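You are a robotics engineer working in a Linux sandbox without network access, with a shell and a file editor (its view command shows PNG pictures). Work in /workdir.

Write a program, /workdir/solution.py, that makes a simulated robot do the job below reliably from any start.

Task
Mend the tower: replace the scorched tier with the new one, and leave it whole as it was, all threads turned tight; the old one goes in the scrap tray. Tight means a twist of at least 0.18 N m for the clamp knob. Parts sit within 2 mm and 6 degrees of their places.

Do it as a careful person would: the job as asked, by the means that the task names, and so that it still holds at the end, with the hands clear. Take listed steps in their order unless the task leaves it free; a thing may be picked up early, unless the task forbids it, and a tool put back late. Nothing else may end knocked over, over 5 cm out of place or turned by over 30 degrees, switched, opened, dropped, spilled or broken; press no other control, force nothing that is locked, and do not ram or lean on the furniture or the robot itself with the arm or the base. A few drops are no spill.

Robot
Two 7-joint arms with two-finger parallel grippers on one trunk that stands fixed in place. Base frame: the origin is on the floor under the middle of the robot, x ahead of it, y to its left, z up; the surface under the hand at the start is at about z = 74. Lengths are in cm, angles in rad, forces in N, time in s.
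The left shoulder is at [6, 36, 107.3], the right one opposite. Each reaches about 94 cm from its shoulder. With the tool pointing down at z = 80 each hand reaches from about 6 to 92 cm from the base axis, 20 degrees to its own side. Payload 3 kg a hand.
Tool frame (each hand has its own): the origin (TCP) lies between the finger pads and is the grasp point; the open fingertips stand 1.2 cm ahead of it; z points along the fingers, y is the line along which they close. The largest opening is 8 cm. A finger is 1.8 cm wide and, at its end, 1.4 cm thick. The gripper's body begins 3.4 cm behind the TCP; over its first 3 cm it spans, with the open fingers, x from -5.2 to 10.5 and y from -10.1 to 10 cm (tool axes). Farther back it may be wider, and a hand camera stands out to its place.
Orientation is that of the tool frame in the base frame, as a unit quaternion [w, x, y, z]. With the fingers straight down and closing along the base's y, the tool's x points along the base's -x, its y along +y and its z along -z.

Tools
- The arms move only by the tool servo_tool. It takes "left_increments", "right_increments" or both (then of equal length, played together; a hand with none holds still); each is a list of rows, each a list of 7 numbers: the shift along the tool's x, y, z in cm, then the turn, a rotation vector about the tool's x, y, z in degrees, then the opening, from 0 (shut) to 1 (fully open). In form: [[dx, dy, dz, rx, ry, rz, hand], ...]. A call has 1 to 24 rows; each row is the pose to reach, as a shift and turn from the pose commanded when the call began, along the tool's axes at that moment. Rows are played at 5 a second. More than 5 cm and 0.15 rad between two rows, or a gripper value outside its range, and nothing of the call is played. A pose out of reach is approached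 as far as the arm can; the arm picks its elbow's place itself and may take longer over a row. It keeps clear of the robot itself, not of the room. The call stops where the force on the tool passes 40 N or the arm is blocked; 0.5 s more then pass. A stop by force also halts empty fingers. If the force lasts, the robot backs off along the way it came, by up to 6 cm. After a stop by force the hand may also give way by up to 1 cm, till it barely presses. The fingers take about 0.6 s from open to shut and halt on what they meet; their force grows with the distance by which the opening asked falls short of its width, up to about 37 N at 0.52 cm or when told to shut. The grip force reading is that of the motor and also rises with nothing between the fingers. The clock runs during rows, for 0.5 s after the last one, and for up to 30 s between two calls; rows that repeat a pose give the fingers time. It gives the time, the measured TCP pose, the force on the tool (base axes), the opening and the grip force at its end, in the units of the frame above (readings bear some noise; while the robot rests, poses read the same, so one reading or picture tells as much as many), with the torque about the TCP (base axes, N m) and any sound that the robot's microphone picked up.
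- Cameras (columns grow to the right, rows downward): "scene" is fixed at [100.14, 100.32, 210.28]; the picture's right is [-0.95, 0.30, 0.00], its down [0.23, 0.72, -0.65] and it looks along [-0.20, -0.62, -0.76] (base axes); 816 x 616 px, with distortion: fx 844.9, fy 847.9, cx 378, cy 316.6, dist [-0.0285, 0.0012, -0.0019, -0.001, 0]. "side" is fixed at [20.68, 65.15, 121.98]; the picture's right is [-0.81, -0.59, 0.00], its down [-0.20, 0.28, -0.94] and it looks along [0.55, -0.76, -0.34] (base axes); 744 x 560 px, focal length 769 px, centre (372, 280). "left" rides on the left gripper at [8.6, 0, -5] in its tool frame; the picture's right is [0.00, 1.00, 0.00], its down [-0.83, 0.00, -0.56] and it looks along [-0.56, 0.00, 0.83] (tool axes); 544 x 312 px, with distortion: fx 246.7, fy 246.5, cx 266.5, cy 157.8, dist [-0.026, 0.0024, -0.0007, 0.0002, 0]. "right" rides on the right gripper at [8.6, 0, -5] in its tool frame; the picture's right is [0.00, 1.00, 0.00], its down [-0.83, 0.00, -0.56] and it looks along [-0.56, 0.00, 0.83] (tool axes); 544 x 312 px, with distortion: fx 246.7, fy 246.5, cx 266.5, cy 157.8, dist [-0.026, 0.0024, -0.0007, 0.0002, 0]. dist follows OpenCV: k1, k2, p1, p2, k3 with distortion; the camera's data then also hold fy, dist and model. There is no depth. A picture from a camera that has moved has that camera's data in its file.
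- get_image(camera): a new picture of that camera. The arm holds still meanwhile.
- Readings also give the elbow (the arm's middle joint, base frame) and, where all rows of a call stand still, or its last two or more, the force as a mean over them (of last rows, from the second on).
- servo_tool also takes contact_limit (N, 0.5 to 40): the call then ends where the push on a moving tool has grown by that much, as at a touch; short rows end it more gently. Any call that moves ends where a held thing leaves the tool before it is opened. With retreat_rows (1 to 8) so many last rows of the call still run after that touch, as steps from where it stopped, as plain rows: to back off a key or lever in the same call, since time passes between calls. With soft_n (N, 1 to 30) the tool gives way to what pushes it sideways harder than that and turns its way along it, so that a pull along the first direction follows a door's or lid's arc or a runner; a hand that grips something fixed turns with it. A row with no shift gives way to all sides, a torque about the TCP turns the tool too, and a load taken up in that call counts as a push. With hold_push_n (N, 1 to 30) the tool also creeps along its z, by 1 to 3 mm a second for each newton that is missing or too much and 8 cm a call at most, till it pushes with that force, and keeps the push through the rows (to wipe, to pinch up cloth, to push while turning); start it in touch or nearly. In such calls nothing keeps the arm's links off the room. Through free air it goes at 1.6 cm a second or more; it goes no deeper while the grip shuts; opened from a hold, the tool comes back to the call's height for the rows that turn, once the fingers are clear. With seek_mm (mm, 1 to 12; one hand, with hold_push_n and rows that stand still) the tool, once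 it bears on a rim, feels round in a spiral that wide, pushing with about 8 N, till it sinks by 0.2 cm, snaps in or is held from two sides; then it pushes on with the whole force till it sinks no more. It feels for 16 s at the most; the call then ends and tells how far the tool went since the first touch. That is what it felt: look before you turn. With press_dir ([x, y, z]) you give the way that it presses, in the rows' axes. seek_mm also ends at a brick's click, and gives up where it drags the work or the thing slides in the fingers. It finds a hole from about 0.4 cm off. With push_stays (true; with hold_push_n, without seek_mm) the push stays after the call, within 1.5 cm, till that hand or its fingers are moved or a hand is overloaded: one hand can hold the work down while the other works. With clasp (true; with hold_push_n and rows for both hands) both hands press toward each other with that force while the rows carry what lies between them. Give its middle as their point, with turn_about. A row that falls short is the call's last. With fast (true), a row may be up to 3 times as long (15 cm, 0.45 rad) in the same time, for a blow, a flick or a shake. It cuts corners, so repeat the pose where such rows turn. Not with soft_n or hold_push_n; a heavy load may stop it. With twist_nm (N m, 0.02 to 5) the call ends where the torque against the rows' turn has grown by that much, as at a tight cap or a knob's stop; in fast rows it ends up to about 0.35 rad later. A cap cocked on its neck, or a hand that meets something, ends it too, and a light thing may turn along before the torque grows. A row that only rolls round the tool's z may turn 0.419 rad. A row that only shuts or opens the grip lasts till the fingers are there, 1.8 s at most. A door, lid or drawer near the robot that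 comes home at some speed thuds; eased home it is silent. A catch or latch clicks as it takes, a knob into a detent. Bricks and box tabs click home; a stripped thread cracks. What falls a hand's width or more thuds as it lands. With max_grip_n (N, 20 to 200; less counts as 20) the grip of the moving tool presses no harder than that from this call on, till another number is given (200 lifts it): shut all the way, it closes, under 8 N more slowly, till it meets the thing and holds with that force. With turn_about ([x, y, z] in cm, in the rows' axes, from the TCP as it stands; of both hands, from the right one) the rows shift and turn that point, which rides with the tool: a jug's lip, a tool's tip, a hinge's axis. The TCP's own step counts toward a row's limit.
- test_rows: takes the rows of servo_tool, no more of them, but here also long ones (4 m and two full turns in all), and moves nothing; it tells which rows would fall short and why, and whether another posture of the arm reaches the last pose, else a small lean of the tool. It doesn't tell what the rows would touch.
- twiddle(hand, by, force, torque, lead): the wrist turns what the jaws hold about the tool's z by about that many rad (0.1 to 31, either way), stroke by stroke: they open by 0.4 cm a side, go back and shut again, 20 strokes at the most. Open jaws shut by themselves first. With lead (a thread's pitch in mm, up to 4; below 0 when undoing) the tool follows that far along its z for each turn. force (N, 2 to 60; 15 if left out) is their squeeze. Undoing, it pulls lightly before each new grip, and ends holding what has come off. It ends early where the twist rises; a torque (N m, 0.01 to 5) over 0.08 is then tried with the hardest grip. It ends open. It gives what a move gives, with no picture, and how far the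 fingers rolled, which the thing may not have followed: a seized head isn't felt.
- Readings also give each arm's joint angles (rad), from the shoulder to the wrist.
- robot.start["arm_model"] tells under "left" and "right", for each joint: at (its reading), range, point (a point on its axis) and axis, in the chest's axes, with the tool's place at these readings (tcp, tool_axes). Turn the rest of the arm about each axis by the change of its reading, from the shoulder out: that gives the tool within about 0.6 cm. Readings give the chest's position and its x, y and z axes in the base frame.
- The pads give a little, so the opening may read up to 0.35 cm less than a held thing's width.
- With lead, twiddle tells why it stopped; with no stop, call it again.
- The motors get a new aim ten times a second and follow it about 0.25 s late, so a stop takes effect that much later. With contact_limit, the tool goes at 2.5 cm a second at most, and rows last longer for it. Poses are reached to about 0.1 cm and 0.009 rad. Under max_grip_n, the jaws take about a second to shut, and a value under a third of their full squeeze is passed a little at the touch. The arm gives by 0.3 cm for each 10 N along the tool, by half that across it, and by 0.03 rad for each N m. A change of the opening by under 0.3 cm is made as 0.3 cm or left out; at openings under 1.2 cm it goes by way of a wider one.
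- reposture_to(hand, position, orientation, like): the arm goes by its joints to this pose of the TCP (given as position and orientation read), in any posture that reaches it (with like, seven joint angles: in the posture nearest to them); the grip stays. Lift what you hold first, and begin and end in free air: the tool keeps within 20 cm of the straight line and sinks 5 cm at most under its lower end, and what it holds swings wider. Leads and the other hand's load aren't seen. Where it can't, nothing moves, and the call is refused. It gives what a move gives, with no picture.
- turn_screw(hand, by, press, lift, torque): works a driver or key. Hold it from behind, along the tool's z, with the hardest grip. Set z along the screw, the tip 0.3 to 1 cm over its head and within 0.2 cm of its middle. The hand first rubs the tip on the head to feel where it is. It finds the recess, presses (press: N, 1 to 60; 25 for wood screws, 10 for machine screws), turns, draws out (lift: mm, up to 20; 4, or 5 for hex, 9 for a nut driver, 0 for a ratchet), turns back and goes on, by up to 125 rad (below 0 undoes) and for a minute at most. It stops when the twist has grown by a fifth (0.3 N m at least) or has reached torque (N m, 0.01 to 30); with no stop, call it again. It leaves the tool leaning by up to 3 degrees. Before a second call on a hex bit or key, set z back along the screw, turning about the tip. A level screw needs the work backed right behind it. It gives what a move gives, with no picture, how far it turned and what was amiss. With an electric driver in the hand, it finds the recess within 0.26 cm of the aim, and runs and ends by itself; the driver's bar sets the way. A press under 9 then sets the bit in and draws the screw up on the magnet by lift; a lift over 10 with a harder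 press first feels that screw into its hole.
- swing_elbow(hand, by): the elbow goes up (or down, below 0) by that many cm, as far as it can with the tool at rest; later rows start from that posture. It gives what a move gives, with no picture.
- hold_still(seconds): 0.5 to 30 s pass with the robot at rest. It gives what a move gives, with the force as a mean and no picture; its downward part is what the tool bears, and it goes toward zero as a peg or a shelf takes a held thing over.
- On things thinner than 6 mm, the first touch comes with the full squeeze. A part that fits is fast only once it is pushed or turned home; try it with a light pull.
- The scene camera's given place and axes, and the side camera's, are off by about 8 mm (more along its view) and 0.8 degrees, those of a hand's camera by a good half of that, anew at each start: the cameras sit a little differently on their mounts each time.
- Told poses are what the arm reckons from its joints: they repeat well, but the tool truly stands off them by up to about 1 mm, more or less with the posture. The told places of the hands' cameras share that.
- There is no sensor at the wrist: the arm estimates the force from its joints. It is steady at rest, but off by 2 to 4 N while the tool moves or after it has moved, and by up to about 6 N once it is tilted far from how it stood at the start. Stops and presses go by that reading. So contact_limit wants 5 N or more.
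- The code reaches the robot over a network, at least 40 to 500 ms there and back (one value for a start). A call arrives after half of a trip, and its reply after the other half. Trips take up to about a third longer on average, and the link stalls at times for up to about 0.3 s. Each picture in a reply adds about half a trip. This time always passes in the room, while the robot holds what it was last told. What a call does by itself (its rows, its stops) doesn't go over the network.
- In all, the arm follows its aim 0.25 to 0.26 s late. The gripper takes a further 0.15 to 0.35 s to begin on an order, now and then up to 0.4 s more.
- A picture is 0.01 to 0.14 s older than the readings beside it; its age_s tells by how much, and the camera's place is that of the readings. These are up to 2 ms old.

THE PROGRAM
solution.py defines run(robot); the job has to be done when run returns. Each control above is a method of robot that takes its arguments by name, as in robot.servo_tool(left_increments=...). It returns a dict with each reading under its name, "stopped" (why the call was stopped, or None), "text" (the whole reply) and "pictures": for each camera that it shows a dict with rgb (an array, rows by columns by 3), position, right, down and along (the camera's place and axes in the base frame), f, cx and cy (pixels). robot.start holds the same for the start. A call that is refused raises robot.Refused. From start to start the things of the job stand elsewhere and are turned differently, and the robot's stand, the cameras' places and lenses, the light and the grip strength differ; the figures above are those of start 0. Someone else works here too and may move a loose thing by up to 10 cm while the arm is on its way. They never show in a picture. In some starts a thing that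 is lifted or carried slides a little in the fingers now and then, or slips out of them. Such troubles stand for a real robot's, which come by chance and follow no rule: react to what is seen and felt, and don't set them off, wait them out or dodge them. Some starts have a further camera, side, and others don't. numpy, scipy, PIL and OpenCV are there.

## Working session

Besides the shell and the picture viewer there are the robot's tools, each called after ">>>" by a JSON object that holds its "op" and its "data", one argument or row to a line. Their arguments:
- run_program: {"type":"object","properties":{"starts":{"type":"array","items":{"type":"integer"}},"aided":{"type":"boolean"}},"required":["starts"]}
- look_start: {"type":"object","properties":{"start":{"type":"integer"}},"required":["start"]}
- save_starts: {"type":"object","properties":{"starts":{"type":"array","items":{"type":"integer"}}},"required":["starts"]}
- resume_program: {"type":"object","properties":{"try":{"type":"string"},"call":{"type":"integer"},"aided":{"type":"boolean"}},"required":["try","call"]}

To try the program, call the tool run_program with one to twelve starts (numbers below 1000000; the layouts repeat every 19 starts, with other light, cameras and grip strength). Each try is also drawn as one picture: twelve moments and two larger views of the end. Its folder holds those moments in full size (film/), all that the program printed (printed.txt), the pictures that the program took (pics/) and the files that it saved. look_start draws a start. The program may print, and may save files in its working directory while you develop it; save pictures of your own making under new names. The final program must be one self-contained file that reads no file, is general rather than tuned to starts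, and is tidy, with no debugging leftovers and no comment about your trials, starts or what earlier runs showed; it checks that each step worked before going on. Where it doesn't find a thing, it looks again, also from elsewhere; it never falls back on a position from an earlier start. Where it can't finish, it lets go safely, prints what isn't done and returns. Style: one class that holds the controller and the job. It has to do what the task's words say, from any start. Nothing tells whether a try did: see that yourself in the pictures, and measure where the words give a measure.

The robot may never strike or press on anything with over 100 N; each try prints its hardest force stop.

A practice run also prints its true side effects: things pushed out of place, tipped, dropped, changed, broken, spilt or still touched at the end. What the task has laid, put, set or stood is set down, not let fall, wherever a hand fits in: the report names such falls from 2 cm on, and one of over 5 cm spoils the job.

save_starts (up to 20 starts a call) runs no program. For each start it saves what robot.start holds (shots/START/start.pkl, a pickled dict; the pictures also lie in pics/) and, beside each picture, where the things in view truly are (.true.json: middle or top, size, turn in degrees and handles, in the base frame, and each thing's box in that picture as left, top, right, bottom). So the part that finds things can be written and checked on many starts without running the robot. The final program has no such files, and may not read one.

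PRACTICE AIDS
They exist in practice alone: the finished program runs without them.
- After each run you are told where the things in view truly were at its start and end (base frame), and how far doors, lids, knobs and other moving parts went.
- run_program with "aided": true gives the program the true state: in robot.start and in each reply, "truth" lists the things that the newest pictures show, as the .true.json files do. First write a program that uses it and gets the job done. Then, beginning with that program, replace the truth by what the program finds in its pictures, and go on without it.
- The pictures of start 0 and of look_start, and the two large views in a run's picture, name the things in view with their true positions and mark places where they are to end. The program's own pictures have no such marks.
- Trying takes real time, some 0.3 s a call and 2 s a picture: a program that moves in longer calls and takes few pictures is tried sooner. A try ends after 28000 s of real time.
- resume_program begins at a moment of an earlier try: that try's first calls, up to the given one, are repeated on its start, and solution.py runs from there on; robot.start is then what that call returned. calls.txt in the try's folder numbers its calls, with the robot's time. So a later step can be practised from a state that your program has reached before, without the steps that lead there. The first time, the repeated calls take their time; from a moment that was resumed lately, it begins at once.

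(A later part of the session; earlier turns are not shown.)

```bash
cd /workdir && wc -l src/*.py && cat src/d_job.py
```

```text
  219 src/a_geom.py
  177 src/b_eye.py
  254 src/c_plan.py
  698 src/d_job.py
 1348 total


HELD = (0.6, 0.1, 0.6, 2.0, 6.0, 2.0)
STROKE = 252.0
PITCH = 0.1
PARKED = {"left": (44, 42, 118, 110, 90), "right": (52, -33, 116, -105, 90)}
OVERVIEWS = ((46, 14, 112, 180, 90), (60, 20, 108, 120, 90), (60, 0, 106, 180, 90), (48, 4, 104, 250, 90),
             (44, 26, 102, 180, 90))


class Mishap(Exception):
    """A step went wrong in a way that looking again and trying anew may mend."""


class Pile:
    """Parts that stand on one another, from the bottom up, and where they were last seen."""

    def __init__(self, parts, pose, error):
        self.parts, self.pose, self.error = parts, pose, error

    def seat(self, level):
        """The pose of the part at this level."""
        return self.pose @ frame(height_of(self.parts[:level]) * UP)


def trusted(found, least=40):
    return found.count >= least and found.support >= 0.68


def merit(found):
    return (found.support - 0.5) * np.sqrt(found.count)


def width_of(parts):
    return 2.9 if parts == ("knob",) else 5.37


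def make_hand(start, name):
    """One arm: its build, its camera's mount as far as it is known, and what it is doing."""
    arm = start["arm_model"][name]
    points = np.add(start["chest position"], [*arm["point"], arm["tcp"]])
    tool = frame(points[-1], Rotation.from_matrix(np.transpose(arm["tool_axes"])).as_rotvec(degrees=True))
    return SimpleNamespace(name=name, side=np.sign(points[0, 1]), shoulder=points[0], points=points[:-1], tool=tool,
                           axes=unit(np.array(arm["axis"])), zero=np.array(arm["at"]), ranges=np.array(arm["range"]),
                           mount=np.eye(4), doubt=0.4, grip=1.0, load=None, inside=False)


class Mender:
    """Controls both arms and does the job, one move of a pile of parts at a time."""

    def __init__(self, robot):
        self.robot = robot
        self.hands = [make_hand(robot.start, name) for name in ("left", "right")]
        self.piles, self.shunned, self.tight = [], [], False
        self.missing = [("foot", "scorched", *MENDED[2:]), ("tray",), ("new",), ("leaflet",)]
        self.note(robot.start)
        self.views = [self.view(hand, robot.start) for hand in self.hands]

    # Moving

    def note(self, reply):
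        for hand in self.hands:
            hand.pose = frame(reply[f"{hand.name}_position"])
            hand.pose[:3, :3] = Rotation.from_quat(np.roll(reply[f"{hand.name}_orientation"], -1)).as_matrix()
            hand.stance, hand.opening = stance_of(hand.pose), reply[f"{hand.name}_opening"]
            hand.force, hand.angles = (np.array(reply[f"{hand.name}_{key}"]) for key in ("ft_force", "joint angles"))
        return reply["stopped"] or ""

    def play(self, hand, rows, **limits):
        """Play the rows; gives why they were stopped, if they were."""
        stopped = self.note(self.robot.servo_tool(**{f"{hand.name}_increments": np.array(rows).tolist()}, **limits))
        if hand.load and ("left the tool" in stopped or hand.opening < width_of(hand.load) - 0.5):
            parts, hand.load = hand.load, None
            self.missing.append(parts)
            raise Mishap(f"the {parts[0]} part slipped out of the {hand.name} hand")
        return stopped

    def rows_to(self, hand, stances):
        steps = np.linalg.inv(hand.pose) @ pose_of(np.asarray(stances))
        turns = Rotation.from_matrix(steps[:, :3, :3]).as_rotvec(degrees=True)
        return np.c_[steps[:, :3, 3], turns, np.full(len(steps), hand.grip)]

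    def paced(self, hand, stances, pace=None):
        """The stance for each row on the way from where the hand is through these stances."""
        path = np.vstack([hand.stance, stances])
        path[:, 3] = np.unwrap(path[:, 3], period=360)
        return resample(path, pace or (2.5 if hand.load else 4.2), 7.0)

    def follow(self, hand, stances, pace=None, **limits):
        stances = self.paced(hand, stances, pace)
        for first in range(0, len(stances), 24):
            stopped = self.play(hand, self.rows_to(hand, stances[first:first + 24]), **limits)
            if stopped or self.miss(hand, stances[first:first + 24][-1]) > 1.5:
                break
        return stopped

    def miss(self, hand, stance):
        return np.linalg.norm(hand.stance[:3] - stance[:3]) + 0.15 * np.abs(wrap(hand.stance[3:] - stance[3:])).sum()

    def reachable(self, hand, stances):
        return bool(legs(hand, self.paced(hand, stances), free=False))

    def repose(self, hand, angles):
        """Take up the posture, with the tool where it is."""
        orientation = np.roll(Rotation.from_matrix(hand.pose[:3, :3]).as_quat(), 1)
        self.note(self.robot.reposture_to(hand=hand.name, position=hand.pose[:3, 3].tolist(),
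                                          orientation=orientation.tolist(), like=angles.tolist()))

    def set_grip(self, hand, width):
        if abs(hand.grip - width / 8) > 0.01:
            hand.grip = width / 8
            self.play(hand, [[0, 0, 0, 0, 0, 0, hand.grip]])

    def load_points(self, hand):
        if not hand.load:
            return np.zeros((0, 3))
        low, high = model_of(hand.load).corners.min(0), model_of(hand.load).corners.max(0)
        return apply(hand.hold, box(*np.linspace(low, high, 3).T))

    def travel(self, hand, goal):
        """Take the hand through free air to the stance."""
        if self.miss(hand, goal) < 0.5:
            return
        paths = routes(hand, hand.stance, goal, terrain(self.piles, 1.5), self.load_points(hand))
        for angles, leg in next(filter(None, (legs(hand, self.paced(hand, path[1:])) for path in paths)), []):
            if angles is not None:
                self.repose(hand, angles)
            if leg and (self.follow(hand, leg) or self.miss(hand, leg[-1]) > 1.5):
                break
        if self.miss(hand, goal) < 1.5:
            return
        self.shunned.append((hand, goal))
        raise Mishap(f"the {hand.name} hand did not get to {goal.round()}")

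    def settle(self, hand, stance, **limits):
        """Go straight to the stance, and make good what the arm falls short of it."""
        for _ in range(3):
            self.follow(hand, [stance], **limits)
            if self.miss(hand, stance) < 0.15:
                break
        if self.miss(hand, stance) > 0.6:
            self.shunned.append((hand, stance))
            raise Mishap(f"the {hand.name} hand was held up on its way in")

    def entry(self, hand, stance):
        """Where the hand begins to come in along its fingers to the stance."""
        entries = np.array([shifted(stance, back) for back in (10.5, 8.0, 6.0, 4.5)])
        return entries[np.argmin(posture(hand, pose_of(entries))[0].clip(0, 9) + (0, 1.5, 3, 4.5))]

    def back_off(self, hand):
        """Get the hand, and what it holds, out from among the parts."""
        if hand.inside and hand.load:
            bottom, tower = apply(hand.pose, hand.hold[:3, 3]), self.pile_with("foot")
            on_rod = tower and np.linalg.norm(bottom[:2] - tower.pose[:2, 3]) < 2.5
            rise = max(TABLE + (ROD_TIP + 1.3 if on_rod else 3.0) - bottom[2], 0.5)
            goal = shifted(hand.stance, up=rise)
            self.follow(hand, [goal], pace=1.2)
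            if self.miss(hand, goal) > 1.0:
                raise Mishap(f"the {hand.load[0]} part does not come up")
        elif hand.inside:
            self.set_grip(hand, min(hand.opening + 1.8, 8.0))
            self.follow(hand, [self.entry(hand, hand.stance)], pace=2.5)
        hand.inside = False

    def park(self, hand):
        self.travel(hand, np.array(PARKED[hand.name], float))

    def make_room(self, hand):
        self.park(self.hands[hand is self.hands[0]])

    # Seeing

    def pile_with(self, name):
        return next((pile for pile in self.piles if name in pile.parts), None)

    def scene(self, without=None):
        return [(model_of(pile.parts), pile.pose) for pile in self.piles if pile is not without]

    def blinds(self, hand, pose):
        """What the hand hides from its own camera."""
        fingers = [(finger_model(), pose @ frame(turn=turn * UP) @ frame((0, hand.opening / 2, 0))) for turn in (0, 180)]
        return fingers + ([(model_of(hand.load), pose @ hand.hold)] if hand.load else [])

    def view(self, hand, reply=None):
        picture = (reply or self.robot.get_image(camera=hand.name))["pictures"][hand.name]
        hand.view = make_view(picture, hand.mount, hand.doubt, self.blinds(hand, hand.pose))
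        hand.lens = np.linalg.inv(hand.pose) @ hand.view.pose
        return hand.view

    def look(self, hand):
        """Take a picture and bring all that it shows up to date; gives the piles that it shows well."""
        view = self.view(hand)
        if hand.load:
            self.check_hold(hand, view)
        seen = [pile for pile in list(self.piles) if self.refresh(view, pile)]
        if self.missing:
            raise Mishap(f"the {self.missing[0][0]} is no longer where it was")
        return seen

    def refresh(self, view, pile):
        model, others = model_of(pile.parts), self.scene(pile)
        found = fit([view], model, pile.pose, others)
        least = 15 if pile.parts == ("knob",) else 30
        if found.count >= least and not trusted(found, least) and pile.parts != ("leaflet",):
            gone = found.support < 0.3
            found = self.seek_in([view], pile.parts, pile) or found
            if gone and not trusted(found, least):
                self.piles.remove(pile)
                self.missing.append(pile.parts)
        pile.error = min(pile.error + 0.01, max(pile.error, 0.2))
        if not trusted(found, least):
            return False
        if found.error < pile.error or np.linalg.norm(found.pose[:3, 3] - pile.pose[:3, 3]) > 2 * found.error + 0.05:
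            pile.pose, pile.error = found.pose, found.error
        return found.error < 0.3 + 3 * view.doubt

    def seek_in(self, views, parts, former=None):
        """The best fit of these parts in the views, near where they formerly stood or anywhere."""
        places, turns = GRID.reshape(-1, 3), range(0, 180 if parts == ("tray",) else 90, 10)
        if former:
            places = places[np.linalg.norm(places - former.pose[:3, 3], axis=1) < 13]
        if parts == ("leaflet",):
            places, turns = GRID[30:].reshape(-1, 3), range(-12, 13, 3)
        elif parts == ("knob",):
            turns = [0]
        poses = [frame(turn=turn * UP) for turn in turns]
        fits = [found for view in views for found in search(view, model_of(parts), poses, places, self.scene(former))
                if trusted(found, {"knob": 15, "tray": 110}.get(parts[0], 60))
                and all(np.linalg.norm(found.pose[:2, 3] - pile.pose[:2, 3]) > 3.5
                        for pile in self.piles if pile is not former and pile.parts != ("tray",))]
        return max(fits, key=merit, default=None)

    def shows(self, view, parts, pose, others):
        """Whether the view bears out the topmost of these parts."""
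        top = pose @ frame(height_of(parts[:-1]) * UP)
        below = [(model_of(parts[:-1]), pose)] if len(parts) > 1 else []
        found = fit([view], model_of(parts[-1:]), top, below + others, (0.1, 0.1, 0.5, 0.1, 0.1, 3.0), span=0.6)
        return found if found.count >= 10 and found.support >= 0.55 else None

    def identify(self, views):
        """Find in the views what is missing: whole or in pieces, on the rod or on the table."""
        for parts in list(self.missing):
            tower = self.pile_with("foot")
            runs = sorted(((a, b) for b in range(len(parts) + 1) for a in range(b)), key=lambda run: run[0] - run[1])
            for first, last in runs[:1] if parts[0] == "foot" else runs:
                run = parts[first:last]
                if tower and self.belongs_next(tower, run[0]) and any(
                        self.shows(view, tower.parts + run, tower.pose, self.scene(tower)) for view in views):
                    tower.parts += run
                elif found := self.seek_in(views, run):
                    self.piles.append(Pile(run, found.pose, found.error))
                else:
                    continue
                self.missing.remove(parts)
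                self.missing += [rest for rest in (parts[:first], parts[last:]) if rest]
                self.identify(views) if len(run) < len(parts) else None
                break

    def belongs_next(self, tower, name):
        return MENDED[len(tower.parts):][:1] == (name,) or (name == "scorched" and len(tower.parts) == 1)

    def survey(self):
        """Look for what is missing, from one place after another."""
        active = min(self.hands, key=lambda hand: hand.stance[2])
< truncated lines 285-411 >
... stance = grasp_stances(load, ways[way][1], site.point[None], site.headings)[0, heading]
                lanes += [hand_points(pose_of(shifted(stance, back))) for back in (0, 3.5, 7, 10.5)]
        lanes, radius = np.vstack(lanes), model_of(parts).corners[:, 0].max() * 1.3
        lanes = lanes[lanes[:, 2] < TABLE + height_of(parts) + 2.5]
        gaps = np.linalg.norm(SPOTS[:, None, :2] - lanes[:, :2], axis=2).min(1, initial=99)
        others = terrain([other for other in self.piles if other is not pile or other.parts[0] == "foot"], radius + 3)
        return SPOTS[(gaps > radius + 2.5) & (ground(others, SPOTS) == TABLE)]

    def plan(self, parts, ways, source, pile, goal, aside):
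        """The best way to bring the parts from the source to the goal, by way of a spot on the table if need be.

        Gives the way, the heading to take them from, and the point and heading to put them at.
        """
        target = self.site(parts, ways, goal, MENDED.index(parts[0]) if parts[0] in MENDED else 0,
                           *([pile] if pile else []))
        stiffness = np.array([0.5 if grasp[0] > 60 else 1.5 for _, grasp in ways])

        def turning(site, windings):
            turn = (site.windings[:, None, None] - windings[..., None]) / 90
            return site.costs[:, None, None] + stiffness[:, None, None, None] * turn ** 2

        direct = turning(source, target.windings[:, None])[:, 0] + target.costs[..., None]
        if len(parts) > 1 and len(source.headings) == 4:
            direct += 3 * (1 - np.eye(4))
        best = np.inf if aside else direct.min()
        spots = self.free_spots(parts, pile) if best > 6 else ()
        if len(spots):
            loose = [pile] if pile and pile.parts[0] != "foot" else []
            costs, windings = self.efforts(parts, ways, spots, HEADINGS, self.maps(*loose))
            first, second = turning(source, windings), (turning(target, windings).min(-1) + costs).min(0)
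            second = np.tile(second.reshape(len(spots), 4, -1).min(1), 4)
            detours = 0.04 * sum(np.linalg.norm(spots - site.point, axis=1) for site in (source, target))
            totals = 5 + first.min(-1) + costs + second + detours[:, None]
            if totals.min() < best:
                way, spot, heading = np.unravel_index(totals.argmin(), totals.shape)
                return ways[way], source.headings[first[way, spot, heading].argmin()], None, spots[spot], HEADINGS[heading]
        if np.isinf(best):
            raise Mishap(f"there is no way to move the {parts[0]} part")
        way, last, first = np.unravel_index(direct.argmin(), direct.shape)
        return ways[way], source.headings[first], goal, target.point, target.headings[last]

    def errand(self, parts):
        """Where these parts are to end, and whether they have to wait on the table first."""
        tower = self.pile_with("foot")
        if parts == ("scorched",):
            return self.pile_with("tray"), False
        return tower, tower.parts != MENDED[:MENDED.index(parts[0])]

    # Handling

    def close_in(self, hand, pile, level, grasp, heading):
        """Bring the open fingers round the part at that level of the pile."""
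        parts = pile.parts[level:]

        def aim():
            face = heading + (0 if parts == ("knob",) else wrap(yaw_of(pile.pose) - heading, 90))
            return grasp_stances(parts, grasp, pile.seat(level)[None, :3, 3], np.array([face]))[0, 0]

        self.make_room(hand)
        self.set_grip(hand, 8.0)
        if hand.doubt > 0.1:
            self.calibrate(hand, pile)
        self.inspect(hand, pile, aim())
        self.travel(hand, self.entry(hand, aim()))
        if not self.reachable(hand, [aim(), shifted(aim(), up=TABLE + ROD_TIP + 1.3 - pile.seat(level)[2, 3] if level else 3)]):
            self.shunned.append((hand, aim()))
            raise Mishap(f"the {hand.name} hand cannot reach the {parts[0]} part that way")
        hand.inside, before = True, pile.pose
        self.follow(hand, [shifted(aim(), 4.5)], pace=2.5)
        self.look(hand)
        self.check_still(pile, before, 0.7)
        self.settle(hand, aim(), contact_limit=12)

    def pick(self, hand, pile, level, grasp, heading):
        """Take the parts from that level up, and lift them clear."""
        parts, screwed = pile.parts[level:], pile.parts[level] == "knob" and level > 0
        if screwed:
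            heading = middle_heading(hand, pile.pose[:3, 3]) - STROKE / 2
        self.close_in(hand, pile, level, grasp, heading)
        if screwed:
            self.unscrew(hand)
        self.set_grip(hand, width_of(parts) - 0.75)
        if abs(hand.opening - width_of(parts)) > 0.3:
            raise Mishap(f"the fingers did not close on the {parts[0]} part")
        seat = pile.seat(level)
        if screwed:
            seat[2, 3] = hand.stance[2] - grasp[1]
        square = frame(seat[:3, 3], (yaw_of(seat) + wrap(hand.stance[3] - yaw_of(seat), 90)) * UP)
        hand.hold = np.linalg.inv(pose_of(hand.stance)) @ square
        hand.hold[1, 3] = 0.0
        hand.load, hand.grasp, pile.parts, pile.error = parts, grasp, pile.parts[:level], 0.15
        if not level:
            self.piles.remove(pile)
        self.back_off(hand)
        self.look(hand)

    def placing(self, hand, point, heading):
        """The stance that stands the load upright at the point."""
        stance = np.r_[0, 0, 0, heading, np.degrees(np.arctan2(-hand.hold[2, 2], hand.hold[0, 2]))]
        stance[:3] = point - pose_of(stance)[:3, :3] @ hand.hold[:3, 3]
        return stance

    def gap(self, hand, level):
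        """How far the load's underside is above this level."""
        return apply(hand.pose, hand.hold[:3, 3])[2] - level

    def lower(self, hand, level):
        """Let the load down till it touches, a little past this level at most; gives the gap that is left."""
        for _ in range(2):
            before = self.gap(hand, level)
            self.follow(hand, [shifted(hand.stance, up=-before - 0.12)], pace=0.5, contact_limit=7)
            if self.gap(hand, level) < 0.15:
                break
        return self.gap(hand, level)

    def release(self, hand):
        parts, hand.load = hand.load, None
        self.back_off(hand)
        return parts

    def set_down(self, hand, tray, point, heading):
        """Stand the load on the table, or in the tray."""
        if tray:
            self.inspect(hand, tray, self.placing(hand, point, heading))
            point = apply(tray.pose, 0.4 * UP)
        hover, poses = point + (4.0 if tray else 2.5) * UP, [pile.pose for pile in self.piles]
        self.travel(hand, self.placing(hand, hover, heading))
        self.look(hand)
        for pile, before in zip(self.piles, poses):
            self.check_still(pile, before, 0.8 if pile is tray else 2.5)
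        hand.inside = True
        self.follow(hand, [self.placing(hand, hover, heading), self.placing(hand, point + UP, heading)], pace=1.2)
        if self.lower(hand, point[2]) > 0.45:
            self.shunned.append((hand, hand.stance))
            raise Mishap(f"something is in the way of the {hand.load[0]} part")
        pose = frame(point, yaw_of(hand.pose @ hand.hold) * UP)
        self.piles.append(Pile(self.release(hand), pose, 0.3))
        self.look(hand)

    def thread_on(self, hand, tower, heading):
        """Slide the load down the rod onto its seat."""
        knob = hand.load == ("knob",)

        def aim(height):
            face = heading + (0 if knob else wrap(yaw_of(tower.pose) - heading, 90))
            return self.placing(hand, apply(tower.pose, height * UP), face)

        level = height_of(tower.parts) + THREAD * knob
        self.inspect(hand, tower, aim(level))
        before = tower.pose
        self.travel(hand, aim(ROD_TIP + 2.0))
        self.look(hand)
        self.check_still(tower, before, 0.5)
        if not self.reachable(hand, [aim(level)]):
            self.shunned.append((hand, aim(level)))
            raise Mishap(f"the {hand.name} hand cannot reach the seat that way")
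        hand.inside = True
        self.settle(hand, aim(ROD_TIP + 0.5))
        for _ in range(6):
            gap = self.lower(hand, TABLE + level)
            if gap < 0.25:
                break
            if gap < 0.8 and not knob:
                self.nest(hand)
            else:
                self.feel_in(hand, 4.0 if gap > ROD_TIP - level - 0.9 else 2.5)
        else:
            raise Mishap(f"the {hand.load[0]} part does not go down the rod")
        tower.parts, tower.error = tower.parts + hand.load, 0.2
        self.release(hand)
        self.look(hand)

    def feel_in(self, hand, width):
        """Press down lightly and feel round for the hole."""
        self.play(hand, [[0, 0, 0, 0, 0, 0, hand.grip]] * 2, hold_push_n=8, seek_mm=width,
                  press_dir=(-hand.pose[2, :3]).tolist())

    def nest(self, hand):
        """Turn the load to and fro about the rod, so that it drops over the boss below it."""
        bottom = apply(hand.pose, hand.hold[:3, 3]) - 0.15 * UP
        self.follow(hand, [self.placing(hand, bottom, hand.stance[3] + turn) for turn in (5, -5, 0)], contact_limit=15)

    def stroke(self, hand, way, squeeze):
        """Turn the knob by one stroke of the wrist, clockwise for way 1, and go back with open fingers."""
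        turns, hand.grip = np.linspace(0, way * STROKE, 12), 0.48
        rows = [[0, 0, PITCH * turn / 360, 0, 0, turn, (width_of(("knob",)) - squeeze) / 8] for turn in turns]
        if self.play(hand, rows + [[*rows[-1][:5], turn, hand.grip] for turn in turns[::-1]]):
            raise Mishap("the hand was stopped as it turned the knob")

    def unscrew(self, hand):
        """Undo the knob till a light pull lifts it."""
        self.set_grip(hand, 3.85)
        for count in range(1, 17):
            self.stroke(hand, -1, 0.55)
            if count * STROKE / 360 * PITCH > THREAD:
                self.set_grip(hand, 2.2)
                stance, force = hand.stance, hand.force[2]
                if not self.follow(hand, [shifted(stance, up=0.7)], pace=0.1, contact_limit=7) and hand.force[2] > force - 8:
                    return
                self.follow(hand, [stance])
                self.set_grip(hand, 3.85)
        raise Mishap("the knob does not come off")

    def knob_gap(self, hand, tower):
        """How high the knob stands over the lid."""
        found = self.shows(hand.view, tower.parts, tower.pose, self.scene(tower))
        if not found:
            tower.parts = tower.parts[:-1]
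            self.missing.append(("knob",))
            raise Mishap("the knob is not on the rod")
        return found.pose[2, 3] - tower.seat(len(tower.parts) - 1)[2, 3]

    def tighten(self, tower):
        """Run the knob down its thread and turn it tight."""
        parts, level = ("knob",), len(tower.parts) - 1
        ways = list(product(self.hands, grasps_for(parts, True)))
        hand, grasp = ways[self.site(parts, ways, tower, level).costs.min(1).argmin()]
        heading = middle_heading(hand, tower.pose[:3, 3])
        self.make_room(hand)
        self.inspect(hand, tower, np.r_[tower.seat(level + 1)[:3, 3], heading + STROKE / 2, 90])
        gap = np.clip(self.knob_gap(hand, tower), 0, THREAD)
        self.close_in(hand, tower, level, (90, grasp[1] + gap), heading + STROKE / 2)
        self.set_grip(hand, 3.85)
        for _ in range(int(gap / PITCH * 360 / STROKE)):
            self.stroke(hand, 1, 0.25)
        self.follow(hand, [np.r_[hand.stance[:3], hand.stance[3] - 50, 90]])
        stops = 0
        for _ in range(5):
            reply = self.robot.twiddle(hand=hand.name, by=8.0, force=20, torque=0.27, lead=10 * PITCH)
            stops = stops + 1 if "twist" in self.note(reply) else 0
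            if stops == 2:
                break
        hand.grip = hand.opening / 8
        self.back_off(hand)
        self.inspect(hand, tower, np.r_[tower.seat(level + 1)[:3, 3], hand.stance[3], 90])
        if stops < 2 or self.knob_gap(hand, tower) > 0.2:
            raise Mishap("the knob is not tight yet")
        self.tight = True

    # The job

    def scrapped(self):
        tray, tier = self.pile_with("tray"), self.pile_with("scorched")
        if not tray or not tier or tier.parts != ("scorched",):
            return False
        return (np.abs(apply(np.linalg.inv(tray.pose), tier.pose[:3, 3])[:2]) < (5.0, 3.5)).all()

    def deliver(self, hand):
        """Bring what the hand holds to where it belongs, or to a spot on the way there."""
        parts, ways = hand.load, self.ways(hand.load)
        point = apply(hand.pose, hand.hold[:3, 3])
        middle = middle_heading(hand, point, hand.grasp[0])
        source = SimpleNamespace(point=point, headings=hand.stance[3:4],
                                 costs=np.array([[0 if way[0] is hand and way[1] == hand.grasp else np.inf] for way in ways]),
                                 windings=np.full((len(ways), 1), wrap(hand.stance[3] - middle) + wrap(middle - 180)))
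        _, _, goal, point, heading = self.plan(parts, ways, source, None, *self.errand(parts))
        if goal and goal.parts[0] == "foot":
            self.thread_on(hand, goal, heading)
        else:
            self.set_down(hand, goal, point, heading)

    def fetch(self, name):
        """Pick up this part with all that stands on it."""
        pile = self.pile_with(name)
        level = pile.parts.index(name)
        parts, ways = pile.parts[level:], self.ways(pile.parts[level:])
        (hand, grasp), heading, *_ = self.plan(parts, ways, self.site(parts, ways, pile, level), pile, *self.errand(parts))
        self.pick(hand, pile, level, grasp, heading)

    def step(self):
        """Do the next thing that the job needs; False when nothing is left."""
        for hand in self.hands:
            self.back_off(hand)
        if self.missing:
            self.survey()
        tower = self.pile_with("foot")
        if hand := next((hand for hand in self.hands if hand.load), None):
            self.deliver(hand)
        elif "scorched" in tower.parts:
            self.fetch("knob" if "knob" in tower.parts else tower.parts[min(2, len(tower.parts) - 1)])
        elif not self.scrapped():
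            self.fetch("scorched")
        elif tower.parts != MENDED:
            self.fetch(MENDED[len(tower.parts)])
        elif not self.tight:
            self.tighten(tower)
        else:
            return False
        return True

    def work(self):
        mishaps = 0
        for _ in range(70):
            try:
                if not self.step():
                    break
            except (Mishap, self.robot.Refused) as mishap:
                print(f"Trying anew: {mishap}.")
                mishaps += 1
                if mishaps > 16:
                    break
        for hand in self.hands:
            self.park(hand)
        print("Done." if self.tight else "Not done.")


def run(robot):
    Mender(robot).work()
```

```bash
cd /workdir && sed -n 280,415p src/d_job.py
```

```text
        stances = np.vstack([self.entry(hand, stance), stance + np.pad(shifts, ((0, 0), (0, 2)))])
        poses = pose_of(stances)
        strain, _, arm = posture(hand, poses)
        points = np.concatenate([hand_points(poses, self.load_points(hand)), arm], -2)
        clear = (points[..., 2] > np.maximum(ground(terrain(self.piles, 1.5), points), TABLE + 1)).all(1)
        points, normals, _ = (values[:80] for values in model_of(pile.parts).skin)
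        points, normals, worth = apply(pile.pose, points), normals @ pile.pose[:3, :3].T, {}
        for k in np.flatnonzero(clear & np.isfinite(strain)):
            camera = SimpleNamespace(**{**vars(hand.view), "pose": poses[k] @ hand.lens})
            sights = points - camera.pose[:3, 3]
            distances, facing = np.linalg.norm(sights, axis=1), (sights * normals).sum(1) < 0
            depths, _ = cast(self.scene(pile) + self.blinds(hand, poses[k]), camera.pose[:3, 3], unit(sights))
            share = (in_picture(camera, project(camera, points), 10) & (depths > distances))[facing].mean()
            if share > 0.25:
                worth[k] = (min(share, 0.8) - 0.01 * distances.mean() - 0.03 * strain[k]
                            - 0.012 * np.linalg.norm(stances[k] - stances[0]))
        return stances[sorted(worth, key=worth.get, reverse=True)]

    def inspect(self, hand, pile, stance):
        """Look at the pile from near the stance, and from elsewhere till it is seen well."""
        before, tried = pile.pose, []
        for outlook in self.outlooks(hand, pile, stance):
            if len(tried) < 3 and all(np.linalg.norm(outlook - other) > 6 for other in tried):
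                tried.append(outlook)
                self.travel(hand, outlook)
                if pile in self.look(hand):
                    self.check_still(pile, before, 0.8 + 5 * hand.doubt)
                    return hand.view
        self.shunned.append((hand, stance))
        self.piles.remove(pile)
        self.missing.append(pile.parts)
        raise Mishap(f"the {pile.parts[0]} cannot be made out")

    def check_still(self, pile, before, limit):
        turned = 0 if pile.parts == ("knob",) else abs(wrap(yaw_of(pile.pose) - yaw_of(before), 90))
        if np.linalg.norm(pile.pose[:3, 3] - before[:3, 3]) > limit or turned > 10:
            raise Mishap(f"the {pile.parts[0]} has been moved")

    def calibrate(self, hand, pile):
        """Find how the camera sits on its mount, from three sides of the pile."""
        top = pile.seat(len(pile.parts))[:3, 3]
        views = [self.inspect(hand, pile, np.r_[top, middle_heading(hand, top) + turn, 90]) for turn in (100, 0, -100)]
        found = fit(views, model_of(pile.parts), pile.pose, self.scene(pile), span=1.5)
        if not trusted(found):
            raise Mishap(f"the {hand.name} camera's pictures do not agree")
        hand.mount, hand.lens, hand.doubt = hand.mount @ found.mount, hand.lens @ found.mount, 0.03
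        pile.pose, pile.error = found.pose, found.error

    def check_hold(self, hand, view):
        """See whether the load has slid in the fingers."""
        bare = SimpleNamespace(**{**vars(view), "blinds": view.blinds[:2]})
        model, pivot, fits = model_of(hand.load), hand.pose[:3, :3], []
        for x, z, tilt in [(0, 0, 0), *product((-0.7, 0.7), (-0.7, 0.7), (-8, 8))]:
            start = hand.pose @ frame((x, 0, z), (0, tilt, 0)) @ hand.hold
            fits.append(fit([bare], model, start, self.scene(), HELD, pivot, 0.7))
            if fits[0].support > 0.8:
                break
        found = max(fits, key=merit)
        if found.count >= 12 and found.support > 0.85:
            hold = np.linalg.inv(hand.pose) @ found.pose
            tilt = np.arctan2(hold[0, 2], hold[2, 2]) - np.arctan2(hand.hold[0, 2], hand.hold[2, 2])
            slid = frame(turn=(0, wrap(np.degrees(tilt)), 0)) @ hand.hold
            slid[[0, 2], 3] = hold[[0, 2], 3]
            if np.abs(apply(slid, model.corners) - apply(hand.hold, model.corners)).max() > 0.4:
                hand.hold, view.blinds = slid, [*bare.blinds, (model, found.pose)]

    # Planning

    def maps(self, *without):
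        return [terrain([pile for pile in self.piles if pile not in without], margin) for margin in (0.5, 1.5, 3.5)]

    def efforts(self, parts, ways, points, headings, maps, on_rod=False):
        """For each way (hand, grasp), point and heading: the cost of working there and the wrist's winding."""
        costs = np.full((len(ways), len(points), len(headings)), np.inf)
        windings, grasps = np.zeros(costs.shape), grasps_for(parts, on_rod)
        for k, (hand, grasp) in enumerate(ways):
            if grasp in grasps:
                stances = grasp_stances(parts, grasp, points, headings)
                lift = max(TABLE + ROD_TIP + 1.5 - points[0, 2], 2.0) if on_rod else 3.0
                costs[k] = grasps[grasp] + effort(hand, stances, maps, lift)
                for other, stance in self.shunned:
                    costs[k] += 8 * (other is hand) * (np.abs(wrap(stances - stance)) < (12, 12, 16, 20, 8)).all(-1)
                middle = middle_heading(hand, points, grasp[0])[:, None]
                windings[k] = wrap(headings - middle) + wrap(middle - 180)
        return costs, windings

    def site(self, parts, ways, pile, level, *without):
        """The headings, costs and windings for these parts at that level of the pile, or in the tray."""
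        pose, on_rod = pile.seat(level), pile.parts[0] == "foot"
        headings = HEADINGS if parts == ("knob",) else yaw_of(pose) + 90.0 * np.arange(4)
        point, extra = pose[:3, 3], 0.0
        if pile.parts == ("tray",):
            point, headings = apply(pile.pose, 0.4 * UP), yaw_of(pose) + HEADINGS
            extra = 4 * np.abs(np.cos(np.radians(HEADINGS))) + np.array(
                [[0 if grasp[0] > 60 else np.inf] for _, grasp in ways])
        costs, windings = self.efforts(parts, ways, point[None], headings, self.maps(pile, *without), on_rod)
        return SimpleNamespace(point=point, headings=headings, costs=costs[:, 0] + extra, windings=windings[:, 0])

    def ways(self, parts):
        return list(product(self.hands, grasps_for(parts, False)))

    def free_spots(self, parts, pile):
        """Spots on the table that leave room for the hands wherever they have yet to work."""
        lanes = []
        for other in self.piles:
            if other.parts[0] != "leaflet" and (other is not pile or other.parts[0] == "foot"):
                fixed = other.parts[0] in ("foot", "tray")
                load = ("new",) if fixed else other.parts
                ways = self.ways(load)
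                site = self.site(load, ways, other, int(other.parts[0] == "foot"), pile)
                way, heading = np.unravel_index(site.costs.argmin(), site.costs.shape)
                stance = grasp_stances(load, ways[way][1], site.point[None], site.headings)[0, heading]
                lanes += [hand_points(pose_of(shifted(stance, back))) for back in (0, 3.5, 7, 10.5)]
        lanes, radius = np.vstack(lanes), model_of(parts).corners[:, 0].max() * 1.3
        lanes = lanes[lanes[:, 2] < TABLE + height_of(parts) + 2.5]
        gaps = np.linalg.norm(SPOTS[:, None, :2] - lanes[:, :2], axis=2).min(1, initial=99)
        others = terrain([other for other in self.piles if other is not pile or other.parts[0] == "foot"], radius + 3)
        return SPOTS[(gaps > radius + 2.5) & (ground(others, SPOTS) == TABLE)]

    def plan(self, parts, ways, source, pile, goal, aside):
        """The best way to bring the parts from the source to the goal, by way of a spot on the table if need be.

        Gives the way, the heading to take them from, and the point and heading to put them at.
        """
        target = self.site(parts, ways, goal, MENDED.index(parts[0]) if parts[0] in MENDED else 0,
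                           *([pile] if pile else []))
        stiffness = np.array([0.5 if grasp[0] > 60 else 1.5 for _, grasp in ways])

        def turning(site, windings):
            turn = (site.windings[:, None, None] - windings[..., None]) / 90
            return site.costs[:, None, None] + stiffness[:, None, None, None] * turn ** 2

        direct = turning(source, target.windings[:, None])[:, 0] + target.costs[..., None]
        if len(parts) > 1 and len(source.headings) == 4:
            direct += 3 * (1 - np.eye(4))
        best = np.inf if aside else direct.min()
```

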